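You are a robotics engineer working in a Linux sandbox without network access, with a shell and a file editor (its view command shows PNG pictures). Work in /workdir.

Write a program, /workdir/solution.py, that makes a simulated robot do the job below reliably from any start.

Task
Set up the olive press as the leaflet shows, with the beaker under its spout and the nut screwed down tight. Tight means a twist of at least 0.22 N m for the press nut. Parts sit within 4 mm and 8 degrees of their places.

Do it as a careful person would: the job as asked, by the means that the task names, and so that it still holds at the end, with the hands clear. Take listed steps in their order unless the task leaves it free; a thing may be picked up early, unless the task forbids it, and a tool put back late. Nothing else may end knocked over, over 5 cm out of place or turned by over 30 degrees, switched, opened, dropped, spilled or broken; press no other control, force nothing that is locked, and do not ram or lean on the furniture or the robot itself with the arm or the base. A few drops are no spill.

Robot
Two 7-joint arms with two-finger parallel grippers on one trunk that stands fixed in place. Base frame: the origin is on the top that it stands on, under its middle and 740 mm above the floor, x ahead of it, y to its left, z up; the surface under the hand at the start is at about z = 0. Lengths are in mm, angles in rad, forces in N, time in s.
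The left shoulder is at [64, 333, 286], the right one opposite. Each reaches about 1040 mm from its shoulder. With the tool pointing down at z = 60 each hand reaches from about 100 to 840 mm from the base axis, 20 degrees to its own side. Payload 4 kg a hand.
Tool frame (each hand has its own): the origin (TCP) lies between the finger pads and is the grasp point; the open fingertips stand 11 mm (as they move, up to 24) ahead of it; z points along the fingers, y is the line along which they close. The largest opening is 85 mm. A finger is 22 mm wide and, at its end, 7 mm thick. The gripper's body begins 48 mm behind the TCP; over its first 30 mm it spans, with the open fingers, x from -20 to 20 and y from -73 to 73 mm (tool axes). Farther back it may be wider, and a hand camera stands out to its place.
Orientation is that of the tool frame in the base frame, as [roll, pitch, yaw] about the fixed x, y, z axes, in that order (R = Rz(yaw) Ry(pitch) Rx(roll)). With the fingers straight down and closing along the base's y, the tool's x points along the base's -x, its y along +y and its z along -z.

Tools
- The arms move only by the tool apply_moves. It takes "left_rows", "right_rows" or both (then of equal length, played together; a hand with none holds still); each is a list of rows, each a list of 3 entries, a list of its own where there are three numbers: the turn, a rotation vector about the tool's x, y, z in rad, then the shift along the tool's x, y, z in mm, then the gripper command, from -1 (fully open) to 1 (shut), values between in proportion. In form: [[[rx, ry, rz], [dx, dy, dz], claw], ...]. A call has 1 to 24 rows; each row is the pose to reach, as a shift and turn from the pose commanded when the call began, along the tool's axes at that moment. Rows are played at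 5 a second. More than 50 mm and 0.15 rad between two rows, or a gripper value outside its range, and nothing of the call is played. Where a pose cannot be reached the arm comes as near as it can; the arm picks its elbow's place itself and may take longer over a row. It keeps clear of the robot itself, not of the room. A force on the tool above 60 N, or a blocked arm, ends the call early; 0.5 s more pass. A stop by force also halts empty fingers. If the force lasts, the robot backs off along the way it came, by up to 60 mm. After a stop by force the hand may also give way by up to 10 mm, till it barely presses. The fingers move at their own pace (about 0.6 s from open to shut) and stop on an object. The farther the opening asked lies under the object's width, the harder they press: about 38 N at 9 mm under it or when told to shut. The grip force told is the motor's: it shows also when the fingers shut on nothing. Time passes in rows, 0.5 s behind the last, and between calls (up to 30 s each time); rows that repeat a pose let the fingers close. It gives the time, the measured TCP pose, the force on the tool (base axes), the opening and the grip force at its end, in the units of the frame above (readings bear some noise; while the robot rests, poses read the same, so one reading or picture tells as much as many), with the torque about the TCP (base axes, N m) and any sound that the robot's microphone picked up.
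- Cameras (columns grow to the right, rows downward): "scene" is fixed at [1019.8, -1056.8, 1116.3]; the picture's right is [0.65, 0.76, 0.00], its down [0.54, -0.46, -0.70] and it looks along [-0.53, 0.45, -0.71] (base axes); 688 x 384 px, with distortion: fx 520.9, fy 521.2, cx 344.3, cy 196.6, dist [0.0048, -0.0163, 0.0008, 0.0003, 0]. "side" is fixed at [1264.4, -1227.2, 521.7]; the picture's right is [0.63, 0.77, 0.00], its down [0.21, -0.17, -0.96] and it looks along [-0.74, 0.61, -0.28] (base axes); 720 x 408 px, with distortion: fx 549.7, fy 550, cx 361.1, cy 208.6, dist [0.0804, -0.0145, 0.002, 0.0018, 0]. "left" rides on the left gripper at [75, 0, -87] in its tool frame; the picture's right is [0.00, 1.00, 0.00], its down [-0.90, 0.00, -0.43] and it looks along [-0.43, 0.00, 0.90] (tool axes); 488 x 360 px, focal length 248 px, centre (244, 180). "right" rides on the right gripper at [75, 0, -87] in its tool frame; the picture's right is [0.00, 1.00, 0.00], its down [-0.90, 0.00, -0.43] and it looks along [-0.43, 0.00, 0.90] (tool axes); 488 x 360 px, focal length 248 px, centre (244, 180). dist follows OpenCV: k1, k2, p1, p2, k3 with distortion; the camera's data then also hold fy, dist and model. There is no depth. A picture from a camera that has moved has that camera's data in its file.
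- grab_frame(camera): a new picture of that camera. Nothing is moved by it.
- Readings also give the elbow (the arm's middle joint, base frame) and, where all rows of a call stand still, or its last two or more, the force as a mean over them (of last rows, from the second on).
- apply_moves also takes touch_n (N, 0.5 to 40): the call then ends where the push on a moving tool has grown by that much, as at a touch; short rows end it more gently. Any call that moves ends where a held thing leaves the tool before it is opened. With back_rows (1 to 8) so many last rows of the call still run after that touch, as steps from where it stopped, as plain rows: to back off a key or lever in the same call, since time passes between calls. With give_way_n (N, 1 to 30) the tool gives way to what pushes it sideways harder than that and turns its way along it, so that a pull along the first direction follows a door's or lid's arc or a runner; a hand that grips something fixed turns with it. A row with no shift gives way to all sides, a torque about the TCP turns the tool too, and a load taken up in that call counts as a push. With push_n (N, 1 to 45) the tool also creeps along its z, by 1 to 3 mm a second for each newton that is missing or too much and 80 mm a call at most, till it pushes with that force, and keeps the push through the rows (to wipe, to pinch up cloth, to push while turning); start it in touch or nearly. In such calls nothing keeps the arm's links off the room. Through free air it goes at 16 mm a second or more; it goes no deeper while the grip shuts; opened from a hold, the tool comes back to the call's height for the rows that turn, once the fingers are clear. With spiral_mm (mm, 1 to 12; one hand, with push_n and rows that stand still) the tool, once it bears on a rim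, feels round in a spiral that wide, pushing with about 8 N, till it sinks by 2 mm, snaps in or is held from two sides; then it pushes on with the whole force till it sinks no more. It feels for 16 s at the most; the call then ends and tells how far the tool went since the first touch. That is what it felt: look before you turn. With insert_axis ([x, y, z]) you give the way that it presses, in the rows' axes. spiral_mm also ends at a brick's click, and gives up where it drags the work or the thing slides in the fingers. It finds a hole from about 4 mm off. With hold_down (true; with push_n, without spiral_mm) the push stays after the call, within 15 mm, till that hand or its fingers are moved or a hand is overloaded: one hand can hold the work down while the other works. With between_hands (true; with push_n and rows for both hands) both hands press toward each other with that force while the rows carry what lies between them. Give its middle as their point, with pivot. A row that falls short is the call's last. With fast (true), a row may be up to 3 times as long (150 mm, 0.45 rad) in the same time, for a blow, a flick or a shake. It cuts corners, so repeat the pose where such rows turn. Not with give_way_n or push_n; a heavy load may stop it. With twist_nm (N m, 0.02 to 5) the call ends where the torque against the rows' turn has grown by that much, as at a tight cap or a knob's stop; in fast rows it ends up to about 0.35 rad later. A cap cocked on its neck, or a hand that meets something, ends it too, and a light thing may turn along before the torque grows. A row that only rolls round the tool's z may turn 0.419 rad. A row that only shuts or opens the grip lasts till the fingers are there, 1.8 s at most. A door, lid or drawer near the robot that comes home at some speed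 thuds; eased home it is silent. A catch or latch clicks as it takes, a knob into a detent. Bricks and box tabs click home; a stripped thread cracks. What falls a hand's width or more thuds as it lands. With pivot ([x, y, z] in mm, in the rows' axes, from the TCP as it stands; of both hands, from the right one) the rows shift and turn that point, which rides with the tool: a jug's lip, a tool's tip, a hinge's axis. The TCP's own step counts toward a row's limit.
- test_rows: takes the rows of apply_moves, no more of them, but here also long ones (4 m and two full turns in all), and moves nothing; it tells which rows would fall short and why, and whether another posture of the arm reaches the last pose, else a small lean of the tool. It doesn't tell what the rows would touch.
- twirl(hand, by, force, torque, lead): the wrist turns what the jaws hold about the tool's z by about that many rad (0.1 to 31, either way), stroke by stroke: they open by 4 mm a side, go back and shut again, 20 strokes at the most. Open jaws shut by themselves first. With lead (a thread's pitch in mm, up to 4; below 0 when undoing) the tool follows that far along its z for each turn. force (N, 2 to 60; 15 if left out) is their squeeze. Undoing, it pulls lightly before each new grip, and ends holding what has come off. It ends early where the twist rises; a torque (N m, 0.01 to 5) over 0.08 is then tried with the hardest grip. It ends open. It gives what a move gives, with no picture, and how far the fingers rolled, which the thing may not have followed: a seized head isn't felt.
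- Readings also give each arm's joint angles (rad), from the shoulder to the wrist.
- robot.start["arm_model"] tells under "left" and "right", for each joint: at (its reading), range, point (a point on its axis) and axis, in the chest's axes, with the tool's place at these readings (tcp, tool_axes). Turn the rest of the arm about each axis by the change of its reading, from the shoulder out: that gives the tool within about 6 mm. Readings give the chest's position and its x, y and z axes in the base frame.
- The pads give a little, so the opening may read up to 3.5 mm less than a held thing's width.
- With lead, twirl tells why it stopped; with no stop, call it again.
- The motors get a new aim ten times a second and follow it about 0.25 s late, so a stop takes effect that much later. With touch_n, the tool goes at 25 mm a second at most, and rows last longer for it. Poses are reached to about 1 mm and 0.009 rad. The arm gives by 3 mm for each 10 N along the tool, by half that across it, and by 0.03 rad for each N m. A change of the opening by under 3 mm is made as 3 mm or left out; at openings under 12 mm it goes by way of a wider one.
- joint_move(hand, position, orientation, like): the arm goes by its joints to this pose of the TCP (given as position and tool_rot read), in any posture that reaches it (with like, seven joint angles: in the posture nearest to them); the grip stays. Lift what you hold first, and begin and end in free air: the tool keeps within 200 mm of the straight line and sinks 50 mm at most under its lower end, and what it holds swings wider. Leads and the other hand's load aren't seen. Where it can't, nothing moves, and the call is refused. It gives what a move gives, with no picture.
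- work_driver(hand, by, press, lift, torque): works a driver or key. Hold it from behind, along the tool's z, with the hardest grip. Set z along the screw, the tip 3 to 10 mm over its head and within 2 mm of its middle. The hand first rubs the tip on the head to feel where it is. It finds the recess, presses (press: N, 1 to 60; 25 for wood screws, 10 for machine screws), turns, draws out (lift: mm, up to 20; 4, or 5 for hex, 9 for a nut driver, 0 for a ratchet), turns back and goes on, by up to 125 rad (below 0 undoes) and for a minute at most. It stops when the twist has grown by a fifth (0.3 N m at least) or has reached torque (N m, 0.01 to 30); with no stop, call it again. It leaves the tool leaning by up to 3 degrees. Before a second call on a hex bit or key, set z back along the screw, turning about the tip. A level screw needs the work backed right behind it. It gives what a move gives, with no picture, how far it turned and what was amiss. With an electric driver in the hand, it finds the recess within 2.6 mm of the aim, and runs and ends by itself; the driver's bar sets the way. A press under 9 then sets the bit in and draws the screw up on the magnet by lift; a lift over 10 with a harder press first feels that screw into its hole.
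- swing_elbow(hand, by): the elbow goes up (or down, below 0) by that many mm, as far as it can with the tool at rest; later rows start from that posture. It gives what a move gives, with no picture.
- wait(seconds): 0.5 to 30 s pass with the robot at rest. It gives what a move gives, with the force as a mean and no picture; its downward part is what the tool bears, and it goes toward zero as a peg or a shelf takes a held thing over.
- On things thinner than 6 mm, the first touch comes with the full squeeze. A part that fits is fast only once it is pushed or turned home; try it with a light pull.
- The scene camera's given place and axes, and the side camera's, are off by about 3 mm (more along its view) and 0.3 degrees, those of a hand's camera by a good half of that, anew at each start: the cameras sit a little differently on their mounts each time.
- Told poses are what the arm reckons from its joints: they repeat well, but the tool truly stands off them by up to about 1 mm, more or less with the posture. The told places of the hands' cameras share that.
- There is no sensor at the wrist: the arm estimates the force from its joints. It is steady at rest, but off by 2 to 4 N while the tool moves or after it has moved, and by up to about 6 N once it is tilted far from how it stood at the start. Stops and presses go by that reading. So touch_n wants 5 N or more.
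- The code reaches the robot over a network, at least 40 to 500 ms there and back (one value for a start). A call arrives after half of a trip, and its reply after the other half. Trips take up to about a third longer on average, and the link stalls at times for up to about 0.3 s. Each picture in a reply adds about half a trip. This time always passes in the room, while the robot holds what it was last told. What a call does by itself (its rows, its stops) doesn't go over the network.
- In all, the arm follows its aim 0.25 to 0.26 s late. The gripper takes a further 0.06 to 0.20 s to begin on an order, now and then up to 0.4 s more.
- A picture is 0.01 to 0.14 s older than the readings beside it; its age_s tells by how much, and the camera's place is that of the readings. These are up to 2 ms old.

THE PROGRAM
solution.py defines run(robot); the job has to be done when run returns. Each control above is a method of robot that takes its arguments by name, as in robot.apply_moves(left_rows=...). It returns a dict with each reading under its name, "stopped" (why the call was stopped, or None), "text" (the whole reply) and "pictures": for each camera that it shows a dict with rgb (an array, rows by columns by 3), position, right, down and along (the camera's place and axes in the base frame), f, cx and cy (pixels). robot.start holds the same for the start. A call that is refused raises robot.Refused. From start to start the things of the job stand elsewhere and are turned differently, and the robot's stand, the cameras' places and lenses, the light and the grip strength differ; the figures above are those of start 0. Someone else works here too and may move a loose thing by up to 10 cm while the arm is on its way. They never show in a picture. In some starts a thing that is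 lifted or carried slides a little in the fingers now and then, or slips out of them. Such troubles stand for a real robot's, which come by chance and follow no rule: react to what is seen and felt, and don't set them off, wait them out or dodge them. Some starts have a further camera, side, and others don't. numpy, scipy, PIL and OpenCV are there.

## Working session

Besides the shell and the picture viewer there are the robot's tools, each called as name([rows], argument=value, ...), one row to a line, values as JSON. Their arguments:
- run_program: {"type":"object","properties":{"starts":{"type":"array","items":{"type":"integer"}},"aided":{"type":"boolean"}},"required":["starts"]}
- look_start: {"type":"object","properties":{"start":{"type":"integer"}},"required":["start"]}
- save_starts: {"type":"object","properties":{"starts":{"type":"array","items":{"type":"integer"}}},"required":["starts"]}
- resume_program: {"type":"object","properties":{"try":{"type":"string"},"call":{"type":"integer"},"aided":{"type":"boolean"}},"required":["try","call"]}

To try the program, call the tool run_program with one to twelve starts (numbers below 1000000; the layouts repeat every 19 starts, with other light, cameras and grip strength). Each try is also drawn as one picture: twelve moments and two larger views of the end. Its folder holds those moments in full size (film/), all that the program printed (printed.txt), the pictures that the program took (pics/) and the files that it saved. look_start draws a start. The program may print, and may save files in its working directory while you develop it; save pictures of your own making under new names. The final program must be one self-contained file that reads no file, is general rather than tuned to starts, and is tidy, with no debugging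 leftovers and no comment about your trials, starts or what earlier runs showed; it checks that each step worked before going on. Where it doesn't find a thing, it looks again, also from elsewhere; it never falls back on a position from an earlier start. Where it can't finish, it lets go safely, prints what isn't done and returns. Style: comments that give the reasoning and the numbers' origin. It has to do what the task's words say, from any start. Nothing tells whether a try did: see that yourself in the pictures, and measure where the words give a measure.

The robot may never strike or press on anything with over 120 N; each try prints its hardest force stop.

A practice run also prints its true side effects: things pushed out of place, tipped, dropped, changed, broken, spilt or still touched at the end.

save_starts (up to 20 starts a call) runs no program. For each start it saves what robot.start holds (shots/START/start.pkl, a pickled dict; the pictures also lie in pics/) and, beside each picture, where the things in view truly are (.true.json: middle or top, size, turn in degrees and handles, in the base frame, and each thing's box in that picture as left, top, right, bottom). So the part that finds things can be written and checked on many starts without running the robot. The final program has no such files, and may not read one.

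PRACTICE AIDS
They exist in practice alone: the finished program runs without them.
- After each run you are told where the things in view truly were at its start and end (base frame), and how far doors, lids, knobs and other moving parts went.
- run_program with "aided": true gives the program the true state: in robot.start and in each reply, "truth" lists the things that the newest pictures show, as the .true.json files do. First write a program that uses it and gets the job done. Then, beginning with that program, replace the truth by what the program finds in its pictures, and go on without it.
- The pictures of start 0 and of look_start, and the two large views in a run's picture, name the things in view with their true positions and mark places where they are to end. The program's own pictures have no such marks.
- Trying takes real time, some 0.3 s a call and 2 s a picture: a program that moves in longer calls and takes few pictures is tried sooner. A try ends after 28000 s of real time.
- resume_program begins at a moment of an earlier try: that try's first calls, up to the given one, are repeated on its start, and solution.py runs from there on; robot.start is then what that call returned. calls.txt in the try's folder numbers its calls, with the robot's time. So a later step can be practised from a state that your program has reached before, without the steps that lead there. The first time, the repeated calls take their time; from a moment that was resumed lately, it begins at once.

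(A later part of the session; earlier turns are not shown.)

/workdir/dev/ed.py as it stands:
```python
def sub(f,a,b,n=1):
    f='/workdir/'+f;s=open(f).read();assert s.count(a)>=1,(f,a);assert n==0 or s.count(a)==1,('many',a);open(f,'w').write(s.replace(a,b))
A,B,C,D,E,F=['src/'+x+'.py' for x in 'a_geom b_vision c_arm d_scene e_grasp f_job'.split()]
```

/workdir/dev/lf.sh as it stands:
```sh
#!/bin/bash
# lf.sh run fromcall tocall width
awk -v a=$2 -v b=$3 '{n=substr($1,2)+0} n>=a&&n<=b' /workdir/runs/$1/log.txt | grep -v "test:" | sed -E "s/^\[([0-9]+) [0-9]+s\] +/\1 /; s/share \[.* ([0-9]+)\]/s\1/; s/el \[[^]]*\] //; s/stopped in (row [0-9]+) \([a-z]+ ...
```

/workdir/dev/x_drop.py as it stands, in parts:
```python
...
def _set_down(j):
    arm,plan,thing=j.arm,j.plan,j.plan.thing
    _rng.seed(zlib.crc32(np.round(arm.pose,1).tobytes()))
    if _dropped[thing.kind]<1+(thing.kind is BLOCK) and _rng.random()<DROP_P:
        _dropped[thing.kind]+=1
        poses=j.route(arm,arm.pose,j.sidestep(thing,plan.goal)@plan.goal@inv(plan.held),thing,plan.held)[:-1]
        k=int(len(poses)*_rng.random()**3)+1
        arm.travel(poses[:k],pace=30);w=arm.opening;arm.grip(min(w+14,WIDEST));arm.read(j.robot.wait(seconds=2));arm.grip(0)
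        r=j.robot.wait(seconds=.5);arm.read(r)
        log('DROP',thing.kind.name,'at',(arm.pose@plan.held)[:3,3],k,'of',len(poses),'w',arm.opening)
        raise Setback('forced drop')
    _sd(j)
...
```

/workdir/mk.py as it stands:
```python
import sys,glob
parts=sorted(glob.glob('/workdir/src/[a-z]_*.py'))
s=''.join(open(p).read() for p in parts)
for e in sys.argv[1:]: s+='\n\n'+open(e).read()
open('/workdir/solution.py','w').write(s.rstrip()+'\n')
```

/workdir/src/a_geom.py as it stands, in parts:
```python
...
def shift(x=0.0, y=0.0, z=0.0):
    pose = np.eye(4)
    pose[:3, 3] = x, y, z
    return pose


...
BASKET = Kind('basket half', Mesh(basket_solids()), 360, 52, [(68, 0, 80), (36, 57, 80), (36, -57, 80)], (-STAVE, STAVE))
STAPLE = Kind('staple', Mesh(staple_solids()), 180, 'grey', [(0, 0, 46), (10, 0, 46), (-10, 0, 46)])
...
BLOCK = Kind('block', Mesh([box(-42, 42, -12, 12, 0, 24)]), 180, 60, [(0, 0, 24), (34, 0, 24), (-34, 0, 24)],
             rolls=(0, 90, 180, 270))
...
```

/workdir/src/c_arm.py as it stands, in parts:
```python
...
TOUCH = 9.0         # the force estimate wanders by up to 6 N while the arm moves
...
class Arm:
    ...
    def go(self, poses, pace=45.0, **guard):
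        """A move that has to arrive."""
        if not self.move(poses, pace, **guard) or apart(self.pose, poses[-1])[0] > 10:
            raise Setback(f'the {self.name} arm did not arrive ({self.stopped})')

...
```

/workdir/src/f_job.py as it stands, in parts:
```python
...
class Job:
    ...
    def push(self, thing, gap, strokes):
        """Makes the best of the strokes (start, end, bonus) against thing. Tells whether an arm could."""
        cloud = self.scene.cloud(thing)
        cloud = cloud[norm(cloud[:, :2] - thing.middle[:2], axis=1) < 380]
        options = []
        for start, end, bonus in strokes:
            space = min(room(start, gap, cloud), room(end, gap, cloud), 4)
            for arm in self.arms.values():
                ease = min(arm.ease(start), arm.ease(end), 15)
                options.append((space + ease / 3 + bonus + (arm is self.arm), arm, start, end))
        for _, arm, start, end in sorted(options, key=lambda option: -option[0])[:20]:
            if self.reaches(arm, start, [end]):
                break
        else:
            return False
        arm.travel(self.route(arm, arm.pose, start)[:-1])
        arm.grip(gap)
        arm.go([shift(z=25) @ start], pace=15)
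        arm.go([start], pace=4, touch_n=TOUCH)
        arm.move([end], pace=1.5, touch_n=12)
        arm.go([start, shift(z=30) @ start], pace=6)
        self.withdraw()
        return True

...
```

```bash
cd /workdir; export OMP_NUM_THREADS=1 PYTHONPATH=$PYTHONPATH:dev; python3 - <<'E'
from ed import *
sub(F,"""        arm.go([shift(z=25) @ start], pace=15)
        arm.go([start], pace=4, touch_n=TOUCH)
""","""        arm.go([start], pace=5, touch_n=TOUCH)
""")
sub('dev/x_drop.py',"_rng.random()<DROP_P","_rng.random()<{STAPLE:.8,BASKET:.4}.get(thing.kind,.3)")
sub('dev/x_drop.py',"1+(thing.kind is BLOCK)","1+(thing.kind is STAPLE)")
E
python3 mk.py dev/hooks.py dev/x_drop.py; python3 -c "import solution"; rm -f log.txt joints.txt
```

```text
(no output)
```

run_program(starts=[54,55,56,57,58,59,60,72], aided=true)

```text
start 54: the program ran to its end; ended at 2126 s after 1103 calls; force stops 0; side effects: none; picture: runs/028_start54/film.png
truly, at the start (base frame, mm): oil beaker middle [176.0, -724.0, 23.0], turned 92.0 degrees; filled press mat middle [425.0, -510.0, 12.0], turned 105.0 degrees; filled press mat middle [422.0, -683.0, 12.0], turned 118.0 degrees; basket half middle [201.0, -539.0, 40.0], turned 73.0 degrees; basket staple middle [310.0, -504.0, 37.0], turned 96.0 degrees; half plate middle [423.0, -104.0, 16.0], turned 93.0 degrees; basket half middle [134.0, -74.0, 40.0], turned 69.0 degrees; basket staple middle [304.0, -448.0, 37.0], turned 96.0 degrees; half plate middle [434.0, 43.0, 16.0], turned 100.0 degrees; press block middle [299.0, -144.0, 12.0], turned 106.0 degrees; press block middle [308.0, -91.0, 12.0], turned 91.0 degrees; press block middle [292.0, -10.0, 12.0], turned 86.0 degrees; press block middle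 [320.0, 38.0, 12.0], turned 97.0 degrees; thrust disc middle [282.0, -696.0, 9.0], turned 94.0 degrees; press nut middle [274.0, 106.0, 11.0], turned 171.0 degrees; staple rest middle [307.0, -476.0, 20.0], turned 96.0 degrees
truly, at the end (base frame, mm): oil beaker middle [374.0, -300.0, 39.0], turned -44.0 degrees; filled press mat middle [246.0, -301.0, 110.0], turned 112.0 degrees; filled press mat middle [246.0, -299.0, 87.0], turned 72.0 degrees; basket half middle [284.0, -300.0, 115.0], turned -92.0 degrees; basket staple middle [286.0, -291.0, 125.0], turned -76.0 degrees; half plate middle [423.0, -104.0, 16.0], turned 93.0 degrees; basket half middle [206.0, -300.0, 115.0], turned 91.0 degrees; basket staple middle [304.0, -448.0, 37.0], turned 96.0 degrees; half plate middle [434.0, 43.0, 16.0], turned 100.0 degrees; press block middle [299.0, -144.0, 12.0], turned 106.0 degrees; press block middle [308.0, -91.0, 12.0], turned 91.0 degrees; press block middle [292.0, -10.0, 12.0], turned 86.0 degrees; press block middle [320.0, 38.0, 12.0], turned 97.0 degrees; thrust disc middle [282.0, -696.0, 9.0], turned 94.0 degrees; press nut middle [274.0, 106.0, 11.0], turned 171.0 degrees
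anged by as much as was asked; the commanded pose now lies on the row's line, as far along as the tool got).
Setback: the right arm did not arrive (stopped in row 7 (right hand): the force on the tool changed by as much as was asked; the commanded pose now lies on the row's line, as far along as the tool got).
Setback: the right arm did not arrive (stopped in row 7 (right hand): the force on the tool changed by as much as was asked; the commanded pose now lies on the row's line, as far along as the tool got).
Setback: the right arm did not arrive (stopped in row 7 (right hand): the force on the tool changed by as much as was asked; the commanded pose now lies on the row's line, as far along as the tool got).
Setback: the right arm did not arrive (stopped in row 7 (right hand): the force on the tool changed by as much as was asked; the commanded pose now lies on the row's line, as far along as the tool got).
Setback: the right arm did not arrive (stopped in row 4 (right hand): the force on the tool changed by as much as was asked; the commanded pose now lies on the row's line, as far along as the tool got).
Setback: the right arm did not arrive (stopped in row 5 (right hand): the force on the tool changed by as much as was asked; the commanded pose now lies on the row's line, as far along as the tool got).
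Setback: the right arm did not arrive (stopped in row 7 (right hand): the force on the tool changed by as much as was asked; the commanded pose now lies on the row's line, as far along as the tool got).
Setback: the right arm did not arrive (stopped in row 4 (right hand): the force on the tool changed by as much as was asked; the commanded pose now lies on the row's line, as far along as the tool got).
Setback: the right arm did not arrive (stopped in row 5 (right hand): the force on the tool changed by as much as was asked; the commanded pose now lies on the row's line, as far along as the tool got).
Setback: the right arm did not arrive (stopped in row 5 (right hand): the force on the tool changed by as much as was asked; the commanded pose now lies on the row's line, as far along as the tool got).
Setback: the right arm did not arrive (stopped in row 7 (right hand): the force on the tool changed by as much as was asked; the commanded pose now lies on the row's line, as far along as the tool got).
Stopped: the basket half could not be brought to its place. Not done: basket, staples, half plates, lower blocks, upper blocks, thrust disc, nut, tightening.

start 55: the program ran to its end; ended at 2287 s after 1427 calls; force stops 0; side effects: none; picture: runs/028_start55/film.png
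truly, at the start (base frame, mm): oil beaker middle [179.0, -700.0, 23.0], turned 81.0 degrees; filled press mat middle [437.0, -497.0, 12.0], turned 99.0 degrees; filled press mat middle [413.0, -711.0, 12.0], turned 110.0 degrees; basket half middle [189.0, -525.0, 40.0], turned 91.0 degrees; basket staple middle [303.0, -570.0, 37.0], turned 82.0 degrees; half plate middle [455.0, -95.0, 16.0], turned 73.0 degrees; basket half middle [143.0, -48.0, 40.0], turned 63.0 degrees; basket staple middle [311.0, -515.0, 37.0], turned 82.0 degrees; half plate middle [438.0, 71.0, 16.0], turned 84.0 degrees; press block middle [351.0, -143.0, 12.0], turned 93.0 degrees; press block middle [275.0, -75.0, 12.0], turned 86.0 degrees; press block middle [287.0, -9.0, 12.0], turned 88.0 degrees; press block middle [325.0, 38.0, 12.0], turned 84.0 degrees; thrust disc middle [276.0, -724.0, 9.0], turned 79.0 degrees; press nut middle [147.0, 126.0, 11.0], turned 159.0 degrees; leaflet middle [35.0, -674.0, 133.0], turned 90.0 degrees
truly, at the end (base frame, mm): oil beaker middle [374.0, -300.0, 39.0], turned 81.0 degrees; filled press mat middle [243.0, -299.0, 110.0], turned 99.0 degrees; filled press mat middle [246.0, -299.0, 87.0], turned 64.0 degrees; basket half middle [282.0, -300.0, 115.0], turned -90.0 degrees; basket staple middle [244.0, -216.0, 140.0], turned 88.0 degrees; half plate middle [213.0, -300.0, 137.0], turned 90.0 degrees; basket half middle [207.0, -299.0, 115.0], turned 90.0 degrees; basket staple middle [245.0, -382.0, 140.0], turned -92.0 degrees; half plate middle [276.0, -300.0, 137.0], turned -90.0 degrees; press block middle [246.0, -331.0, 145.0], turned 90.0 degrees; press block middle [247.0, -269.0, 145.0], turned 90.0 degrees; press block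 middle [215.0, -300.0, 169.0], turned 1.0 degrees; press block middle [276.0, -299.0, 169.0], turned -180.0 degrees; thrust disc middle [245.0, -299.0, 190.0], turned 153.0 degrees; press nut middle [245.0, -300.0, 210.0], turned -26.0 degrees; staple rest middle [307.0, -543.0, 20.0], turned 82.0 degrees
Setback: forced drop.
Setback: forced drop.
Setback: forced drop.
Setback: the fingers did not close on the staple.
Setback: forced drop.
Setback: forced drop.
Setback: forced drop.
Setback: forced drop.
The press is set up and its nut is tight.

start 56: the program ran to its end; ended at 2002 s after 1224 calls; force stops 0; side effects: none; picture: runs/028_start56/film.png
truly, at the start (base frame, mm): oil beaker middle [194.0, -757.0, 23.0], turned 65.0 degrees; filled press mat middle [443.0, -569.0, 12.0], turned 93.0 degrees; filled press mat middle [440.0, -715.0, 12.0], turned 94.0 degrees; basket half middle [200.0, -591.0, 40.0], turned 78.0 degrees; basket staple middle [314.0, -593.0, 37.0], turned 92.0 degrees; half plate middle [431.0, -133.0, 16.0], turned 88.0 degrees; basket half middle [118.0, -127.0, 40.0], turned 109.0 degrees; basket staple middle [312.0, -537.0, 37.0], turned 92.0 degrees; half plate middle [443.0, 23.0, 16.0], turned 89.0 degrees; press block middle [339.0, -179.0, 12.0], turned 100.0 degrees; press block middle [267.0, -118.0, 12.0], turned 95.0 degrees; press block middle [309.0, -67.0, 12.0], turned 91.0 degrees; press block middle [312.0, 12.0, 12.0], turned 76.0 degrees; thrust disc middle [291.0, -771.0, 9.0], turned 87.0 degrees; press nut middle [166.0, 42.0, 11.0], turned -171.0 degrees; staple rest middle [313.0, -565.0, 20.0], turned 92.0 degrees
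truly, at the end (base frame, mm): oil beaker middle [374.0, -350.0, 39.0], turned -130.0 degrees; filled press mat middle [246.0, -350.0, 110.0], turned 109.0 degrees; filled press mat middle [245.0, -349.0, 87.0], turned 34.0 degrees; basket half middle [207.0, -349.0, 115.0], turned 90.0 degrees; basket staple middle [244.0, -266.0, 140.0], turned -90.0 degrees; half plate middle [276.0, -350.0, 137.0], turned -89.0 degrees; basket half middle [282.0, -349.0, 115.0], turned -90.0 degrees; basket staple middle [246.0, -431.0, 140.0], turned 91.0 degrees; half plate middle [214.0, -350.0, 137.0], turned 90.0 degrees; press block middle [245.0, -381.0, 145.0], turned 90.0 degrees; press block middle [213.0, -349.0, 169.0], turned 1.0 degrees; press block middle [276.0, -348.0, 169.0], turned -180.0 degrees; press block middle [246.0, -318.0, 145.0], turned 90.0 degrees; thrust disc middle [245.0, -350.0, 190.0], turned 87.0 degrees; press nut middle [245.0, -350.0, 210.0], turned 140.0 degrees; staple rest middle [313.0, -565.0, 20.0], turned 92.0 degrees
Setback: the fingers did not close on the mat.
Setback: forced drop.
Setback: forced drop.
Setback: no staple is in sight.
The press is set up and its nut is tight.

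start 57: the program ran to its end; ended at 1548 s after 793 calls; force stops 0; side effects: none; picture: runs/028_start57/film.png
truly, at the start (base frame, mm): oil beaker middle [157.0, -734.0, 23.0], turned 96.0 degrees; filled press mat middle [413.0, -501.0, 12.0], turned 94.0 degrees; filled press mat middle [419.0, -711.0, 12.0], turned 91.0 degrees; basket half middle [174.0, -525.0, 40.0], turned 78.0 degrees; basket staple middle [299.0, -530.0, 37.0], turned 88.0 degrees; half plate middle [450.0, -103.0, 16.0], turned 102.0 degrees; basket half middle [139.0, -81.0, 40.0], turned 78.0 degrees; basket staple middle [301.0, -474.0, 37.0], turned 88.0 degrees; half plate middle [463.0, 68.0, 16.0], turned 90.0 degrees; press block middle [261.0, -149.0, 12.0], turned 90.0 degrees; press block middle [293.0, -98.0, 12.0], turned 101.0 degrees; press block middle [259.0, -23.0, 12.0], turned 72.0 degrees; press block middle [320.0, 36.0, 12.0], turned 90.0 degrees; thrust disc middle [283.0, -729.0, 9.0], turned 103.0 degrees; press nut middle [291.0, 111.0, 11.0], turned -150.0 degrees; staple rest middle [300.0, -502.0, 20.0], turned 88.0 degrees
truly, at the end (base frame, mm): oil beaker middle [374.0, -300.0, 39.0], turned 97.0 degrees; filled press mat middle [246.0, -300.0, 87.0], turned 112.0 degrees; filled press mat middle [245.0, -300.0, 110.0], turned 45.0 degrees; basket half middle [283.0, -301.0, 115.0], turned -90.0 degrees; basket staple middle [245.0, -217.0, 140.0], turned -93.0 degrees; half plate middle [214.0, -300.0, 137.0], turned 90.0 degrees; basket half middle [207.0, -300.0, 115.0], turned 90.0 degrees; basket staple middle [245.0, -383.0, 140.0], turned -92.0 degrees; half plate middle [463.0, 68.0, 16.0], turned 90.0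 degrees; press block middle [261.0, -149.0, 12.0], turned 90.0 degrees; press block middle [293.0, -98.0, 12.0], turned 101.0 degrees; press block middle [259.0, -23.0, 12.0], turned 72.0 degrees; press block middle [320.0, 36.0, 12.0], turned 90.0 degrees; thrust disc middle [283.0, -729.0, 9.0], turned 103.0 degrees; press nut middle [291.0, 111.0, 11.0], turned -150.0 degrees; staple rest middle [300.0, -502.0, 20.0], turned 88.0 degrees
Setback: forced drop.
Setback: forced drop.
Setback: forced drop.
Setback: forced drop.
Setback: the left arm did not arrive (None).
Setback: the left arm did not arrive (None).
Setback: the left arm did not arrive (None).
Stopped: the hand cannot get clear. Not done: half plates, lower blocks, upper blocks, thrust disc, nut, tightening.
The arms are not parked: the left arm did not arrive (None).

start 58: the program ran to its end; ended at 2588 s after 1599 calls; force stops 0; side effects: none; picture: runs/028_start58/film.png
truly, at the start (base frame, mm): oil beaker middle [183.0, -697.0, 23.0], turned 90.0 degrees; filled press mat middle [428.0, -511.0, 12.0], turned 106.0 degrees; filled press mat middle [439.0, -688.0, 12.0], turned 97.0 degrees; basket half middle [206.0, -525.0, 40.0], turned 91.0 degrees; basket staple middle [302.0, -522.0, 37.0], turned 105.0 degrees; half plate middle [466.0, -98.0, 16.0], turned 97.0 degrees; basket half middle [155.0, -71.0, 40.0], turned 93.0 degrees; basket staple middle [288.0, -467.0, 37.0], turned 105.0 degrees; half plate middle [445.0, 58.0, 16.0], turned 85.0 degrees; press block middle [335.0, -157.0, 12.0], turned 80.0 degrees; press block middle [309.0, -80.0, 12.0], turned 86.0 degrees; press block middle [325.0, -18.0, 12.0], turned 93.0 degrees; press block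 middle [269.0, 41.0, 12.0], turned 111.0 degrees; thrust disc middle [279.0, -705.0, 9.0], turned 83.0 degrees; press nut middle [286.0, 148.0, 11.0], turned 172.0 degrees; staple rest middle [295.0, -495.0, 20.0], turned 105.0 degrees
truly, at the end (base frame, mm): oil beaker middle [375.0, -300.0, 39.0], turned -46.0 degrees; filled press mat middle [246.0, -299.0, 110.0], turned 118.0 degrees; filled press mat middle [246.0, -299.0, 87.0], turned 36.0 degrees; basket half middle [283.0, -300.0, 115.0], turned -90.0 degrees; basket staple middle [244.0, -218.0, 139.0], turned -88.0 degrees; half plate middle [212.0, -300.0, 137.0], turned 90.0 degrees; basket half middle [207.0, -300.0, 115.0], turned -90.0 degrees; basket staple middle [245.0, -382.0, 139.0], turned -90.0 degrees; half plate middle [277.0, -300.0, 137.0], turned -90.0 degrees; press block middle [276.0, -298.0, 169.0], turned -179.0 degrees; press block middle [246.0, -331.0, 145.0], turned 90.0 degrees; press block middle [246.0, -269.0, 145.0], turned 90.0 degrees; press block middle [214.0, -299.0, 169.0], turned 180.0 degrees; thrust disc middle [245.0, -301.0, 190.0], turned 111.0 degrees; press nut middle [245.0, -300.0, 210.0], turned -18.0 degrees
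Setback: forced drop.
Setback: the left arm did not arrive (stopped in row 4 (left hand): the held thing left the tool; the commanded pose is now the measured one).
Setback: the basket half or something near it has been moved.
Setback: the left arm did not arrive (stopped in row 15 (left hand): the force on the tool changed by as much as was asked; the commanded pose now lies on the row's line, as far along as the tool got).
Setback: the basket half or something near it has been moved.
Setback: forced drop.
Setback: forced drop.
Setback: the right arm did not arrive (stopped in row 7 (right hand): the held thing left the tool; the commanded pose is now the measured one).
Setback: the right arm did not arrive (stopped in row 7 (right hand): the held thing left the tool; the commanded pose is now the measured one).
Setback: forced drop.
The press is set up and its nut is tight.

start 59: the program ran to its end; ended at 2267 s after 1519 calls; force stops 0; side effects: none; picture: runs/028_start59/film.png
truly, at the start (base frame, mm): oil beaker middle [183.0, -680.0, 23.0], turned 94.0 degrees; filled press mat middle [427.0, -505.0, 12.0], turned 91.0 degrees; filled press mat middle [425.0, -668.0, 12.0], turned 108.0 degrees; basket half middle [216.0, -516.0, 40.0], turned 84.0 degrees; basket staple middle [310.0, -533.0, 37.0], turned 91.0 degrees; half plate middle [431.0, -98.0, 16.0], turned 80.0 degrees; basket half middle [185.0, -45.0, 40.0], turned 67.0 degrees; basket staple middle [309.0, -477.0, 37.0], turned 91.0 degrees; half plate middle [423.0, 73.0, 16.0], turned 94.0 degrees; press block middle [316.0, -136.0, 12.0], turned 112.0 degrees; press block middle [311.0, -69.0, 12.0], turned 96.0 degrees; press block middle [329.0, -23.0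, 12.0], turned 92.0 degrees; press block middle [320.0, 24.0, 12.0], turned 88.0 degrees; thrust disc middle [287.0, -696.0, 9.0], turned 70.0 degrees; press nut middle [299.0, 106.0, 11.0], turned 165.0 degrees; staple rest middle [310.0, -505.0, 20.0], turned 91.0 degrees
truly, at the end (base frame, mm): oil beaker middle [373.0, -300.0, 39.0], turned 64.0 degrees; filled press mat middle [246.0, -301.0, 110.0], turned 107.0 degrees; filled press mat middle [244.0, -299.0, 87.0], turned 62.0 degrees; basket half middle [283.0, -300.0, 115.0], turned -90.0 degrees; basket staple middle [245.0, -217.0, 140.0], turned 91.0 degrees; half plate middle [214.0, -300.0, 137.0], turned 90.0 degrees; basket half middle [207.0, -301.0, 115.0], turned 90.0 degrees; basket staple middle [244.0, -383.0, 140.0], turned -88.0 degrees; half plate middle [275.0, -299.0, 137.0], turned -91.0 degrees; press block middle [246.0, -269.0, 145.0], turned 90.0 degrees; press block middle [311.0, -69.0, 12.0], turned 96.0 degrees; press block middle [329.0, -23.0, 12.0], turned 92.0 degrees; press block middle [246.0, -319.0, 145.0], turned 83.0 degrees; thrust disc middle [287.0, -696.0, 9.0], turned 70.0 degrees; press nut middle [299.0, 106.0, 11.0], turned 165.0 degrees
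Setback: forced drop.
Setback: forced drop.
Setback: forced drop.
Setback: forced drop.
Setback: the right arm did not arrive (stopped in row 7 (right hand): the held thing left the tool; the commanded pose is now the measured one).
Setback: the fingers did not close on the block.
Setback: forced drop.
Setback: the right arm did not arrive (stopped in row 6 (right hand): the force on the tool changed by as much as was asked; the commanded pose now lies on the row's line, as far along as the tool got).
Setback: the right arm did not arrive (stopped in row 6 (right hand): the force on the tool changed by as much as was asked; the commanded pose now lies on the row's line, as far along as the tool got).
Setback: the right arm did not arrive (stopped in row 6 (right hand): the force on the tool changed by as much as was asked; the commanded pose now lies on the row's line, as far along as the tool got).
Setback: the right arm did not arrive (stopped in row 6 (right hand): the force on the tool changed by as much as was asked; the commanded pose now lies on the row's line, as far along as the tool got).
Setback: the right arm did not arrive (stopped in row 6 (right hand): the force on the tool changed by as much as was asked; the commanded pose now lies on the row's line, as far along as the tool got).
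Setback: the right arm did not arrive (stopped in row 6 (right hand): the force on the tool changed by as much as was asked; the commanded pose now lies on the row's line, as far along as the tool got).
Setback: the right arm did not arrive (stopped in row 6 (right hand): the force on the tool changed by as much as was asked; the commanded pose now lies on the row's line, as far along as the tool got).
Setback: the right arm did not arrive (stopped in row 6 (right hand): the force on the tool changed by as much as was asked; the commanded pose now lies on the row's line, as far along as the tool got).
Setback: the right arm did not arrive (stopped in row 6 (right hand): the force on the tool changed by as much as was asked; the commanded pose now lies on the row's line, as far along as the tool got).
Setback: the right arm did not arrive (stopped in row 6 (right hand): the force on the tool changed by as much as was asked; the commanded pose now lies on the row's line, as far along as the tool got).
Stopped: the block could not be brought to its place. Not done: lower blocks, upper blocks, thrust disc, nut, tightening.

start 60: the program ran to its end; ended at 3880 s after 2019 calls; force stops 0; side effects: none; picture: runs/028_start60/film.png
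truly, at the start (base frame, mm): oil beaker middle [159.0, -725.0, 23.0], turned 84.0 degrees; filled press mat middle [434.0, -498.0, 12.0], turned 96.0 degrees; filled press mat middle [397.0, -698.0, 12.0], turned 88.0 degrees; basket half middle [171.0, -544.0, 40.0], turned 97.0 degrees; basket staple middle [298.0, -572.0, 37.0], turned 102.0 degrees; half plate middle [456.0, -106.0, 16.0], turned 84.0 degrees; basket half middle [86.0, -171.0, 40.0], turned 82.0 degrees; basket staple middle [287.0, -517.0, 37.0], turned 102.0 degrees; half plate middle [352.0, 127.0, 16.0], turned 91.0 degrees; press block middle [323.0, -140.0, 12.0], turned 101.0 degrees; press block middle [266.0, -78.0, 12.0], turned 77.0 degrees; press block middle [276.0, -18.0, 12.0], turned 89.0 degrees; press block middle [334.0, 27.0, 12.0], turned 95.0 degrees; thrust disc middle [276.0, -685.0, 9.0], turned 89.0 degrees; press nut middle [184.0, 100.0, 11.0], turned 164.0 degrees; leaflet middle [-31.0, -628.0, 133.0], turned 96.0 degrees
truly, at the end (base frame, mm): oil beaker middle [375.0, -298.0, 39.0], turned 84.0 degrees; filled press mat middle [247.0, -300.0, 87.0], turned 110.0 degrees; filled press mat middle [246.0, -298.0, 110.0], turned 39.0 degrees; basket half middle [282.0, -299.0, 115.0], turned -89.0 degrees; basket staple middle [245.0, -218.0, 140.0], turned -85.0 degrees; half plate middle [213.0, -301.0, 137.0], turned 90.0 degrees; basket half middle [208.0, -301.0, 115.0], turned 90.0 degrees; basket staple middle [246.0, -383.0, 140.0], turned -86.0 degrees; half plate middle [276.0, -299.0, 137.0], turned -90.0 degrees; press block middle [247.0, -268.0, 145.0], turned 90.0 degrees; press block middle [247.0, -331.0, 145.0], turned 89.0 degrees;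 press block middle [277.0, -299.0, 169.0], turned -180.0 degrees; press block middle [213.0, -299.0, 169.0], turned -180.0 degrees; thrust disc middle [245.0, -299.0, 190.0], turned 150.0 degrees; press nut middle [236.0, -60.0, 11.0], turned 177.0 degrees; staple rest middle [292.0, -545.0, 20.0], turned 102.0 degrees
Setback: forced drop.
Setback: forced drop.
Setback: forced drop.
Setback: forced drop.
Setback: forced drop.
Setback: the right arm did not arrive (stopped in row 4 (right hand): the held thing left the tool; the commanded pose is now the measured one).
Stopped: the nut could not be brought to its place. Not done: nut, tightening.

start 72: the program ran to its end; ended at 5267 s after 2923 calls; force stops 0; side effects: bp half0 on the floor; picture: runs/028_start72/film.png
truly, at the start (base frame, mm): oil beaker middle [207.0, -715.0, 23.0], turned 86.0 degrees; filled press mat middle [407.0, -479.0, 12.0], turned 89.0 degrees; filled press mat middle [426.0, -648.0, 12.0], turned 103.0 degrees; basket half middle [173.0, -522.0, 40.0], turned 71.0 degrees; basket staple middle [286.0, -550.0, 37.0], turned 90.0 degrees; half plate middle [446.0, -115.0, 16.0], turned 86.0 degrees; basket half middle [162.0, -79.0, 40.0], turned 60.0 degrees; basket staple middle [285.0, -494.0, 37.0], turned 90.0 degrees; half plate middle [420.0, 58.0, 16.0], turned 101.0 degrees; press block middle [301.0, -152.0, 12.0], turned 79.0 degrees; press block middle [318.0, -80.0, 12.0], turned 99.0 degrees; press block middle [299.0, -20.0, 12.0], turned 90.0 degrees; press block middle [294.0, 84.0, 12.0], turned 91.0 degrees; thrust disc middle [301.0, -645.0, 9.0], turned 89.0 degrees; press nut middle [168.0, 134.0, 11.0], turned 150.0 degrees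; staple rest middle [285.0, -522.0, 20.0], turned 90.0 degrees
truly, at the end (base frame, mm): oil beaker middle [374.0, -302.0, 39.0], turned 81.0 degrees; filled press mat middle [247.0, -299.0, 87.0], turned 104.0 degrees; filled press mat middle [245.0, -300.0, 110.0], turned 60.0 degrees; basket half middle [929.0, -545.0, -705.0], turned -76.0 degrees; basket staple middle [306.0, -309.0, 125.0], turned 163.0 degrees; half plate middle [446.0, -115.0, 16.0], turned 86.0 degrees; basket half middle [209.0, -300.0, 115.0], turned 90.0 degrees; basket staple middle [247.0, -216.0, 139.0], turned 95.0 degrees; half plate middle [420.0, 58.0, 16.0], turned 101.0 degrees; press block middle [301.0, -152.0, 12.0], turned 79.0 degrees; press block middle [318.0, -80.0, 12.0], turned 99.0 degrees; press block middle [299.0, -20.0, 12.0], turned 90.0 degrees; press block middle [294.0, 84.0, 12.0], turned 91.0 degrees; thrust disc middle [301.0, -645.0, 9.0], turned 89.0 degrees; press nut middle [168.0, 134.0, 11.0], turned 150.0 degrees
Setback: forced drop.
Setback: forced drop.
Setback: no staple is in sight.
Setback: no staple is in sight.
Setback: no staple is in sight.
Setback: the right arm did not arrive (stopped in row 17 (right hand): the force on the tool changed by as much as was asked; the commanded pose now lies on the row's line, as far along as the tool got).
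Setback: the right arm did not arrive (stopped in row 18 (right hand): the force on the tool changed by as much as was asked; the commanded pose now lies on the row's line, as far along as the tool got).
Setback: the right arm did not arrive (stopped in row 17 (right hand): the force on the tool changed by as much as was asked; the commanded pose now lies on the row's line, as far along as the tool got).
Setback: no staple is in sight.
Setback: no staple is in sight.
Setback: no staple is in sight.
Setback: no staple is in sight.
Setback: no staple is in sight.
Setback: no staple is in sight.
Stopped: the staple could not be brought to its place. Not done: staples, half plates, lower blocks, upper blocks, thrust disc, nut, tightening.
```

```bash
cd /workdir; cat > dev/ls.sh <<'E'
#!/bin/bash
# ls.sh run from to : the recovery events only
dev/lf.sh $1 $2 $3 ${4:-170} | grep -vE "^[0-9]+ ([rl] [0-9].*[0-9] *$|STATE|held|review . \{'moved|inspect .* other .* misfit [012]\.. s[89])"
E
chmod +x dev/ls.sh; echo 54; dev/ls.sh 028_start54 300 760 | head -48; echo 57; dev/ls.sh 028_start57 700 800; tail -22 runs/028_start57/joints.txt
```

```text
54
303 inspect mat fresh [1.5 -0.7 98.6 0.1 -0.2 -0. ] misfit 1.7 s92 
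309 plan basket half left at [169.4 -89.5 0.7] lean 32 room 20.0/9.0 ease 22/30
336 inspect basket half fresh [-0.4 0. 75.4 0.2 -0. 179.8] misfit 0.7 s92 
342 plan basket half right at [236.2 -550.5 0.3] lean 20 room 20.0/8.9 ease 12/24
385 inspect basket half fresh [-0.6 1. 75.3 -0.1 0.1 -0.2] misfit 1.3 s96 SECOND LOOK
386 plan staple right at [310.5 -503.6 14.3] lean -15 room 9.5/2.7 ease 25/26
407 DROP staple at [270.7 -242.8 175.2] 20 of 23 w 0.0
407 PRINT Setback: forced drop.
412 TRUTH odd ('basket staple', [259.0, -271.0, 125.0], -136.0, 90, [121.0, 129.0])
412 inspect beaker fresh [130.1 -1. 16.1 -0.5 0.3 0.1] misfit 2.1 s98 
424 r 0 {'hand': 'right', 'position': [197.8, -317.1, 324.2], 'like': [0.08403936865665236, -0.42368622573376347, 0.0, 2.119, -0.0038276941547423717, 1.4609720828751456, 
427 inspect basket half fresh [-1.6 1. 75. 0.1 -0.1 -179. ] misfit 3.4 s93 SECOND LOOK
427 inspect basket half fresh [-0.1 1.1 75.2 -0.1 0.1 -0.5] misfit 1.5 s93 SECOND LOOK
448 review 3 {'lacks': ['staple']}
448 suspects staple 3 [[260, -272, 128], [391, 39, 23], [381, -103, 17], [241, 89, 16], [379, -291, 55], [248, -156, 17], [255, -101, 17]]
469 identify staple 3 [260. -272. 128.] (array([259., -273., 125.]), 'tilt', 91) best shares [86 86 79 74]
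487 NUDGE staple [259. -273. 125.] [400. -580.] left [221.2 -269.2 247.4]
492 TRUTH odd ('basket staple', [286.0, -291.0, 125.0], -77.0, 90, [121.0, 129.0])
504 review 3 {'lacks': ['staple']}
504 suspects staple 3 [[286, -292, 128], [399, -4, 14], [241, 79, 18], [388, -153, 19], [388, 35, 15], [388, -306, 23], [255, -93, 19]]
528 identify staple 3 [286. -292. 128.] (array([286., -291., 118.]), 'tilt', 73) best shares [85 84 83 78]
546 r 0 {'hand': 'right', 'position': [198.1, -318.6, 323.6], 'like': [0.08361837324873851, -0.4223189433712525, 0.0, 2.117, 0.0009156360150640047, 1.4591259131703196, 1.
549 inspect basket half fresh [-1.5 0.8 75.1 -0.1 -0.2 -178.8] misfit 3.4 s92 SECOND LOOK
563 inspect basket half other [2.1 0.8 75.4 -0. 0.1 -2.3] misfit 5.8 s91 SECOND LOOK
568 r 13 t9 [271.1 -251. 178.9] F [-0.9 -0.3 -1.9] w 0.0 30.4 STOP row 7 force
568 NUDGE staple [286. -291. 118.] [400. -580.] right [271.1 -251. 179.2]
568 PRINT Setback: the right arm did not arrive 
587 inspect basket half fresh [-1.4 1. 75.2 0.1 -0.1 -178.9] misfit 3.3 s94 SECOND LOOK
601 inspect basket half other [1.9 0.8 75.2 -0.2 0.1 -2.4] misfit 5.8 s91 SECOND LOOK
627 r 13 t9 [270.3 -251.2 178.8] F [-0.1 0.7 0.6] w 0.0 31.6 STOP row 7 force
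627 NUDGE staple [286. -291. 118.] [400. -580.] right [270.3 -251.2 179.1]
627 PRINT Setback: the right arm did not arrive 
631 inspect basket half other [-1.4 1. 75.2 0.1 -0.1 -178.9] misfit 3.3 s91 
644 inspect basket half fresh [1.8 0.8 75.1 -0.2 0.1 -2.4] misfit 5.7 s91 SECOND LOOK
670 r 13 t9 [270.4 -250.9 178.8] F [0.6 0.6 -2.4] w 0.0 31.0 STOP row 7 force
670 NUDGE staple [286. -291. 118.] [400. -580.] right [270.4 -250.9 179.1]
670 PRINT Setback: the right arm did not arrive 
674 inspect basket half other [-1.4 1. 75.2 0.1 -0.1 -178.9] misfit 3.3 s91 
687 inspect basket half fresh [2. 1. 75.4 -0.1 -0. -2.5] misfit 5.8 s91 SECOND LOOK
712 r 13 t9 [270.4 -251.4 178.6] F [-0.9 -0.1 0.5] w 0.0 28.2 STOP row 7 force
712 NUDGE staple [286. -291. 118.] [400. -580.] right [270.4 -251.4 178.9]
712 PRINT Setback: the right arm did not arrive 
716 inspect basket half other [-1.4 1. 75.2 0.1 -0.1 -178.9] misfit 3.3 s91 
729 inspect basket half fresh [1.8 0.9 75.1 -0.1 0.1 -2.4] misfit 5.7 s91 SECOND LOOK
755 r 13 t9 [270.1 -250.8 178.8] F [0.6 -0.9 1.1] w 0.0 27.7 STOP row 7 force
755 NUDGE staple [286. -291. 118.] [400. -580.] right [270.1 -250.8 179.1]
755 PRINT Setback: the right arm did not arrive 
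759 inspect basket half other [-1.4 1. 75.2 0.1 -0.1 -178.9] misfit 3.3 s91 
57
709 inspect staple fresh [0.3 83.6 116. 1.9 0.3 -3.7] misfit 1.7 s93 SECOND LOOK
732 review 3 {'new': [('staple', [301.0, -474.0, 14.0])]}
733 plan staple right at [300.7 -474.1 13.5] lean -15 room 7.8/6.2 ease 20/6
762 inspect staple fresh [-0.6 -82.1 117.4 -0.1 -0. -2.9] misfit 0.9 s95 
768 plan half plate left at [480.8 -96.8 0.4] lean 11 room 20.0/8.6 ease 27/20
790 PRINT Setback: the left arm did not arrive (None).
791 PRINT Setback: the left arm did not arrive (None).
792 PRINT Setback: the left arm did not arrive (None).
792 PRINT Stopped: the hand cannot get clear. Not done: half plates, lower blocks, upper blocks, thrust disc, nut, tightening.
793 PRINT The arms are not parked: the left arm did not arrive (None).
767 joint r 1495.8 [ 350 -739  399] [-54  27   1  55   0  98   0] [ 166 -485  662]
769 apply l 1498.8 [422 239 329] [ 12   7  -4  95   2  76 -19] [112 325 703]
770 apply l 1501.5 [466  83 216] [ 30  24  -7  95   9  57 -48] [210 251 671]
771 apply l 1503.9 [ 438 -105  110] [ 54  44  -1  80  14  52 -75] [236  98 590]
772 wait r 1505.4 [ 350 -739  399] [-54  27   1  55   0  98   0] [ 166 -485  662]
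774 apply l 1508.9 [ 438 -105  110] [ 54  44  -1  81  14  52 -75] [236  99 591]
775 apply l 1513.0 [ 438 -106   40] [ 54  50   0  83  14  43 -76] [252  73 559]
776 apply l 1514.7 [ 438 -106   40] [ 54  50   0  83  14  43 -76] [252  73 558]
777 apply l 1517.1 [ 438 -106   71] [ 54  47   0  82  14  48 -75] [245  84 573]
778 wait r 1518.5 [ 350 -739  399] [-54  27   1  55   0  98   0] [ 166 -485  662]
780 apply l 1522.9 [ 335 -215  214] [ 67  43  -2  61  12  74 -78] [175  67 594]
781 apply l 1525.6 [ 202 -300  278] [ 82  50  -2  36  13  93 -83] [112  13 557]
782 wait r 1527.1 [ 350 -739  399] [-54  27   1  55   0  98   0] [ 166 -485  662]
784 apply l 1534.0 [ 201 -300  188] [ 81  51  -5  51  15  77 -87] [118  10 553]
785 apply l 1536.4 [ 201 -300  165] [ 81  51  -5  54  15  73 -88] [120   8 550]
786 wait r 1537.9 [ 350 -739  399] [-54  27   1  55   0  98   0] [ 166 -485  662]
788 apply l 1540.9 [ 201 -300  161] [ 81  52  -5  54  15  74 -88] [118   5 547]
789 apply l 1542.4 [ 200 -300  161] [ 81  52  -4  54  15  74 -88] [118   5 546]
790 apply l 1544.6 [ 200 -299  181] [ 81  51  -4  52  15  76 -87] [117   9 552]
791 apply l 1545.8 [ 200 -299  181] [ 81  51  -4  52  15  76 -87] [117   9 552]
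792 apply l 1547.0 [ 200 -299  181] [ 81  51  -4  52  15  76 -87] [117   9 552]
793 apply l 1548.2 [ 200 -299  181] [ 81  51  -4  52  15  76 -87] [117   9 552]
```

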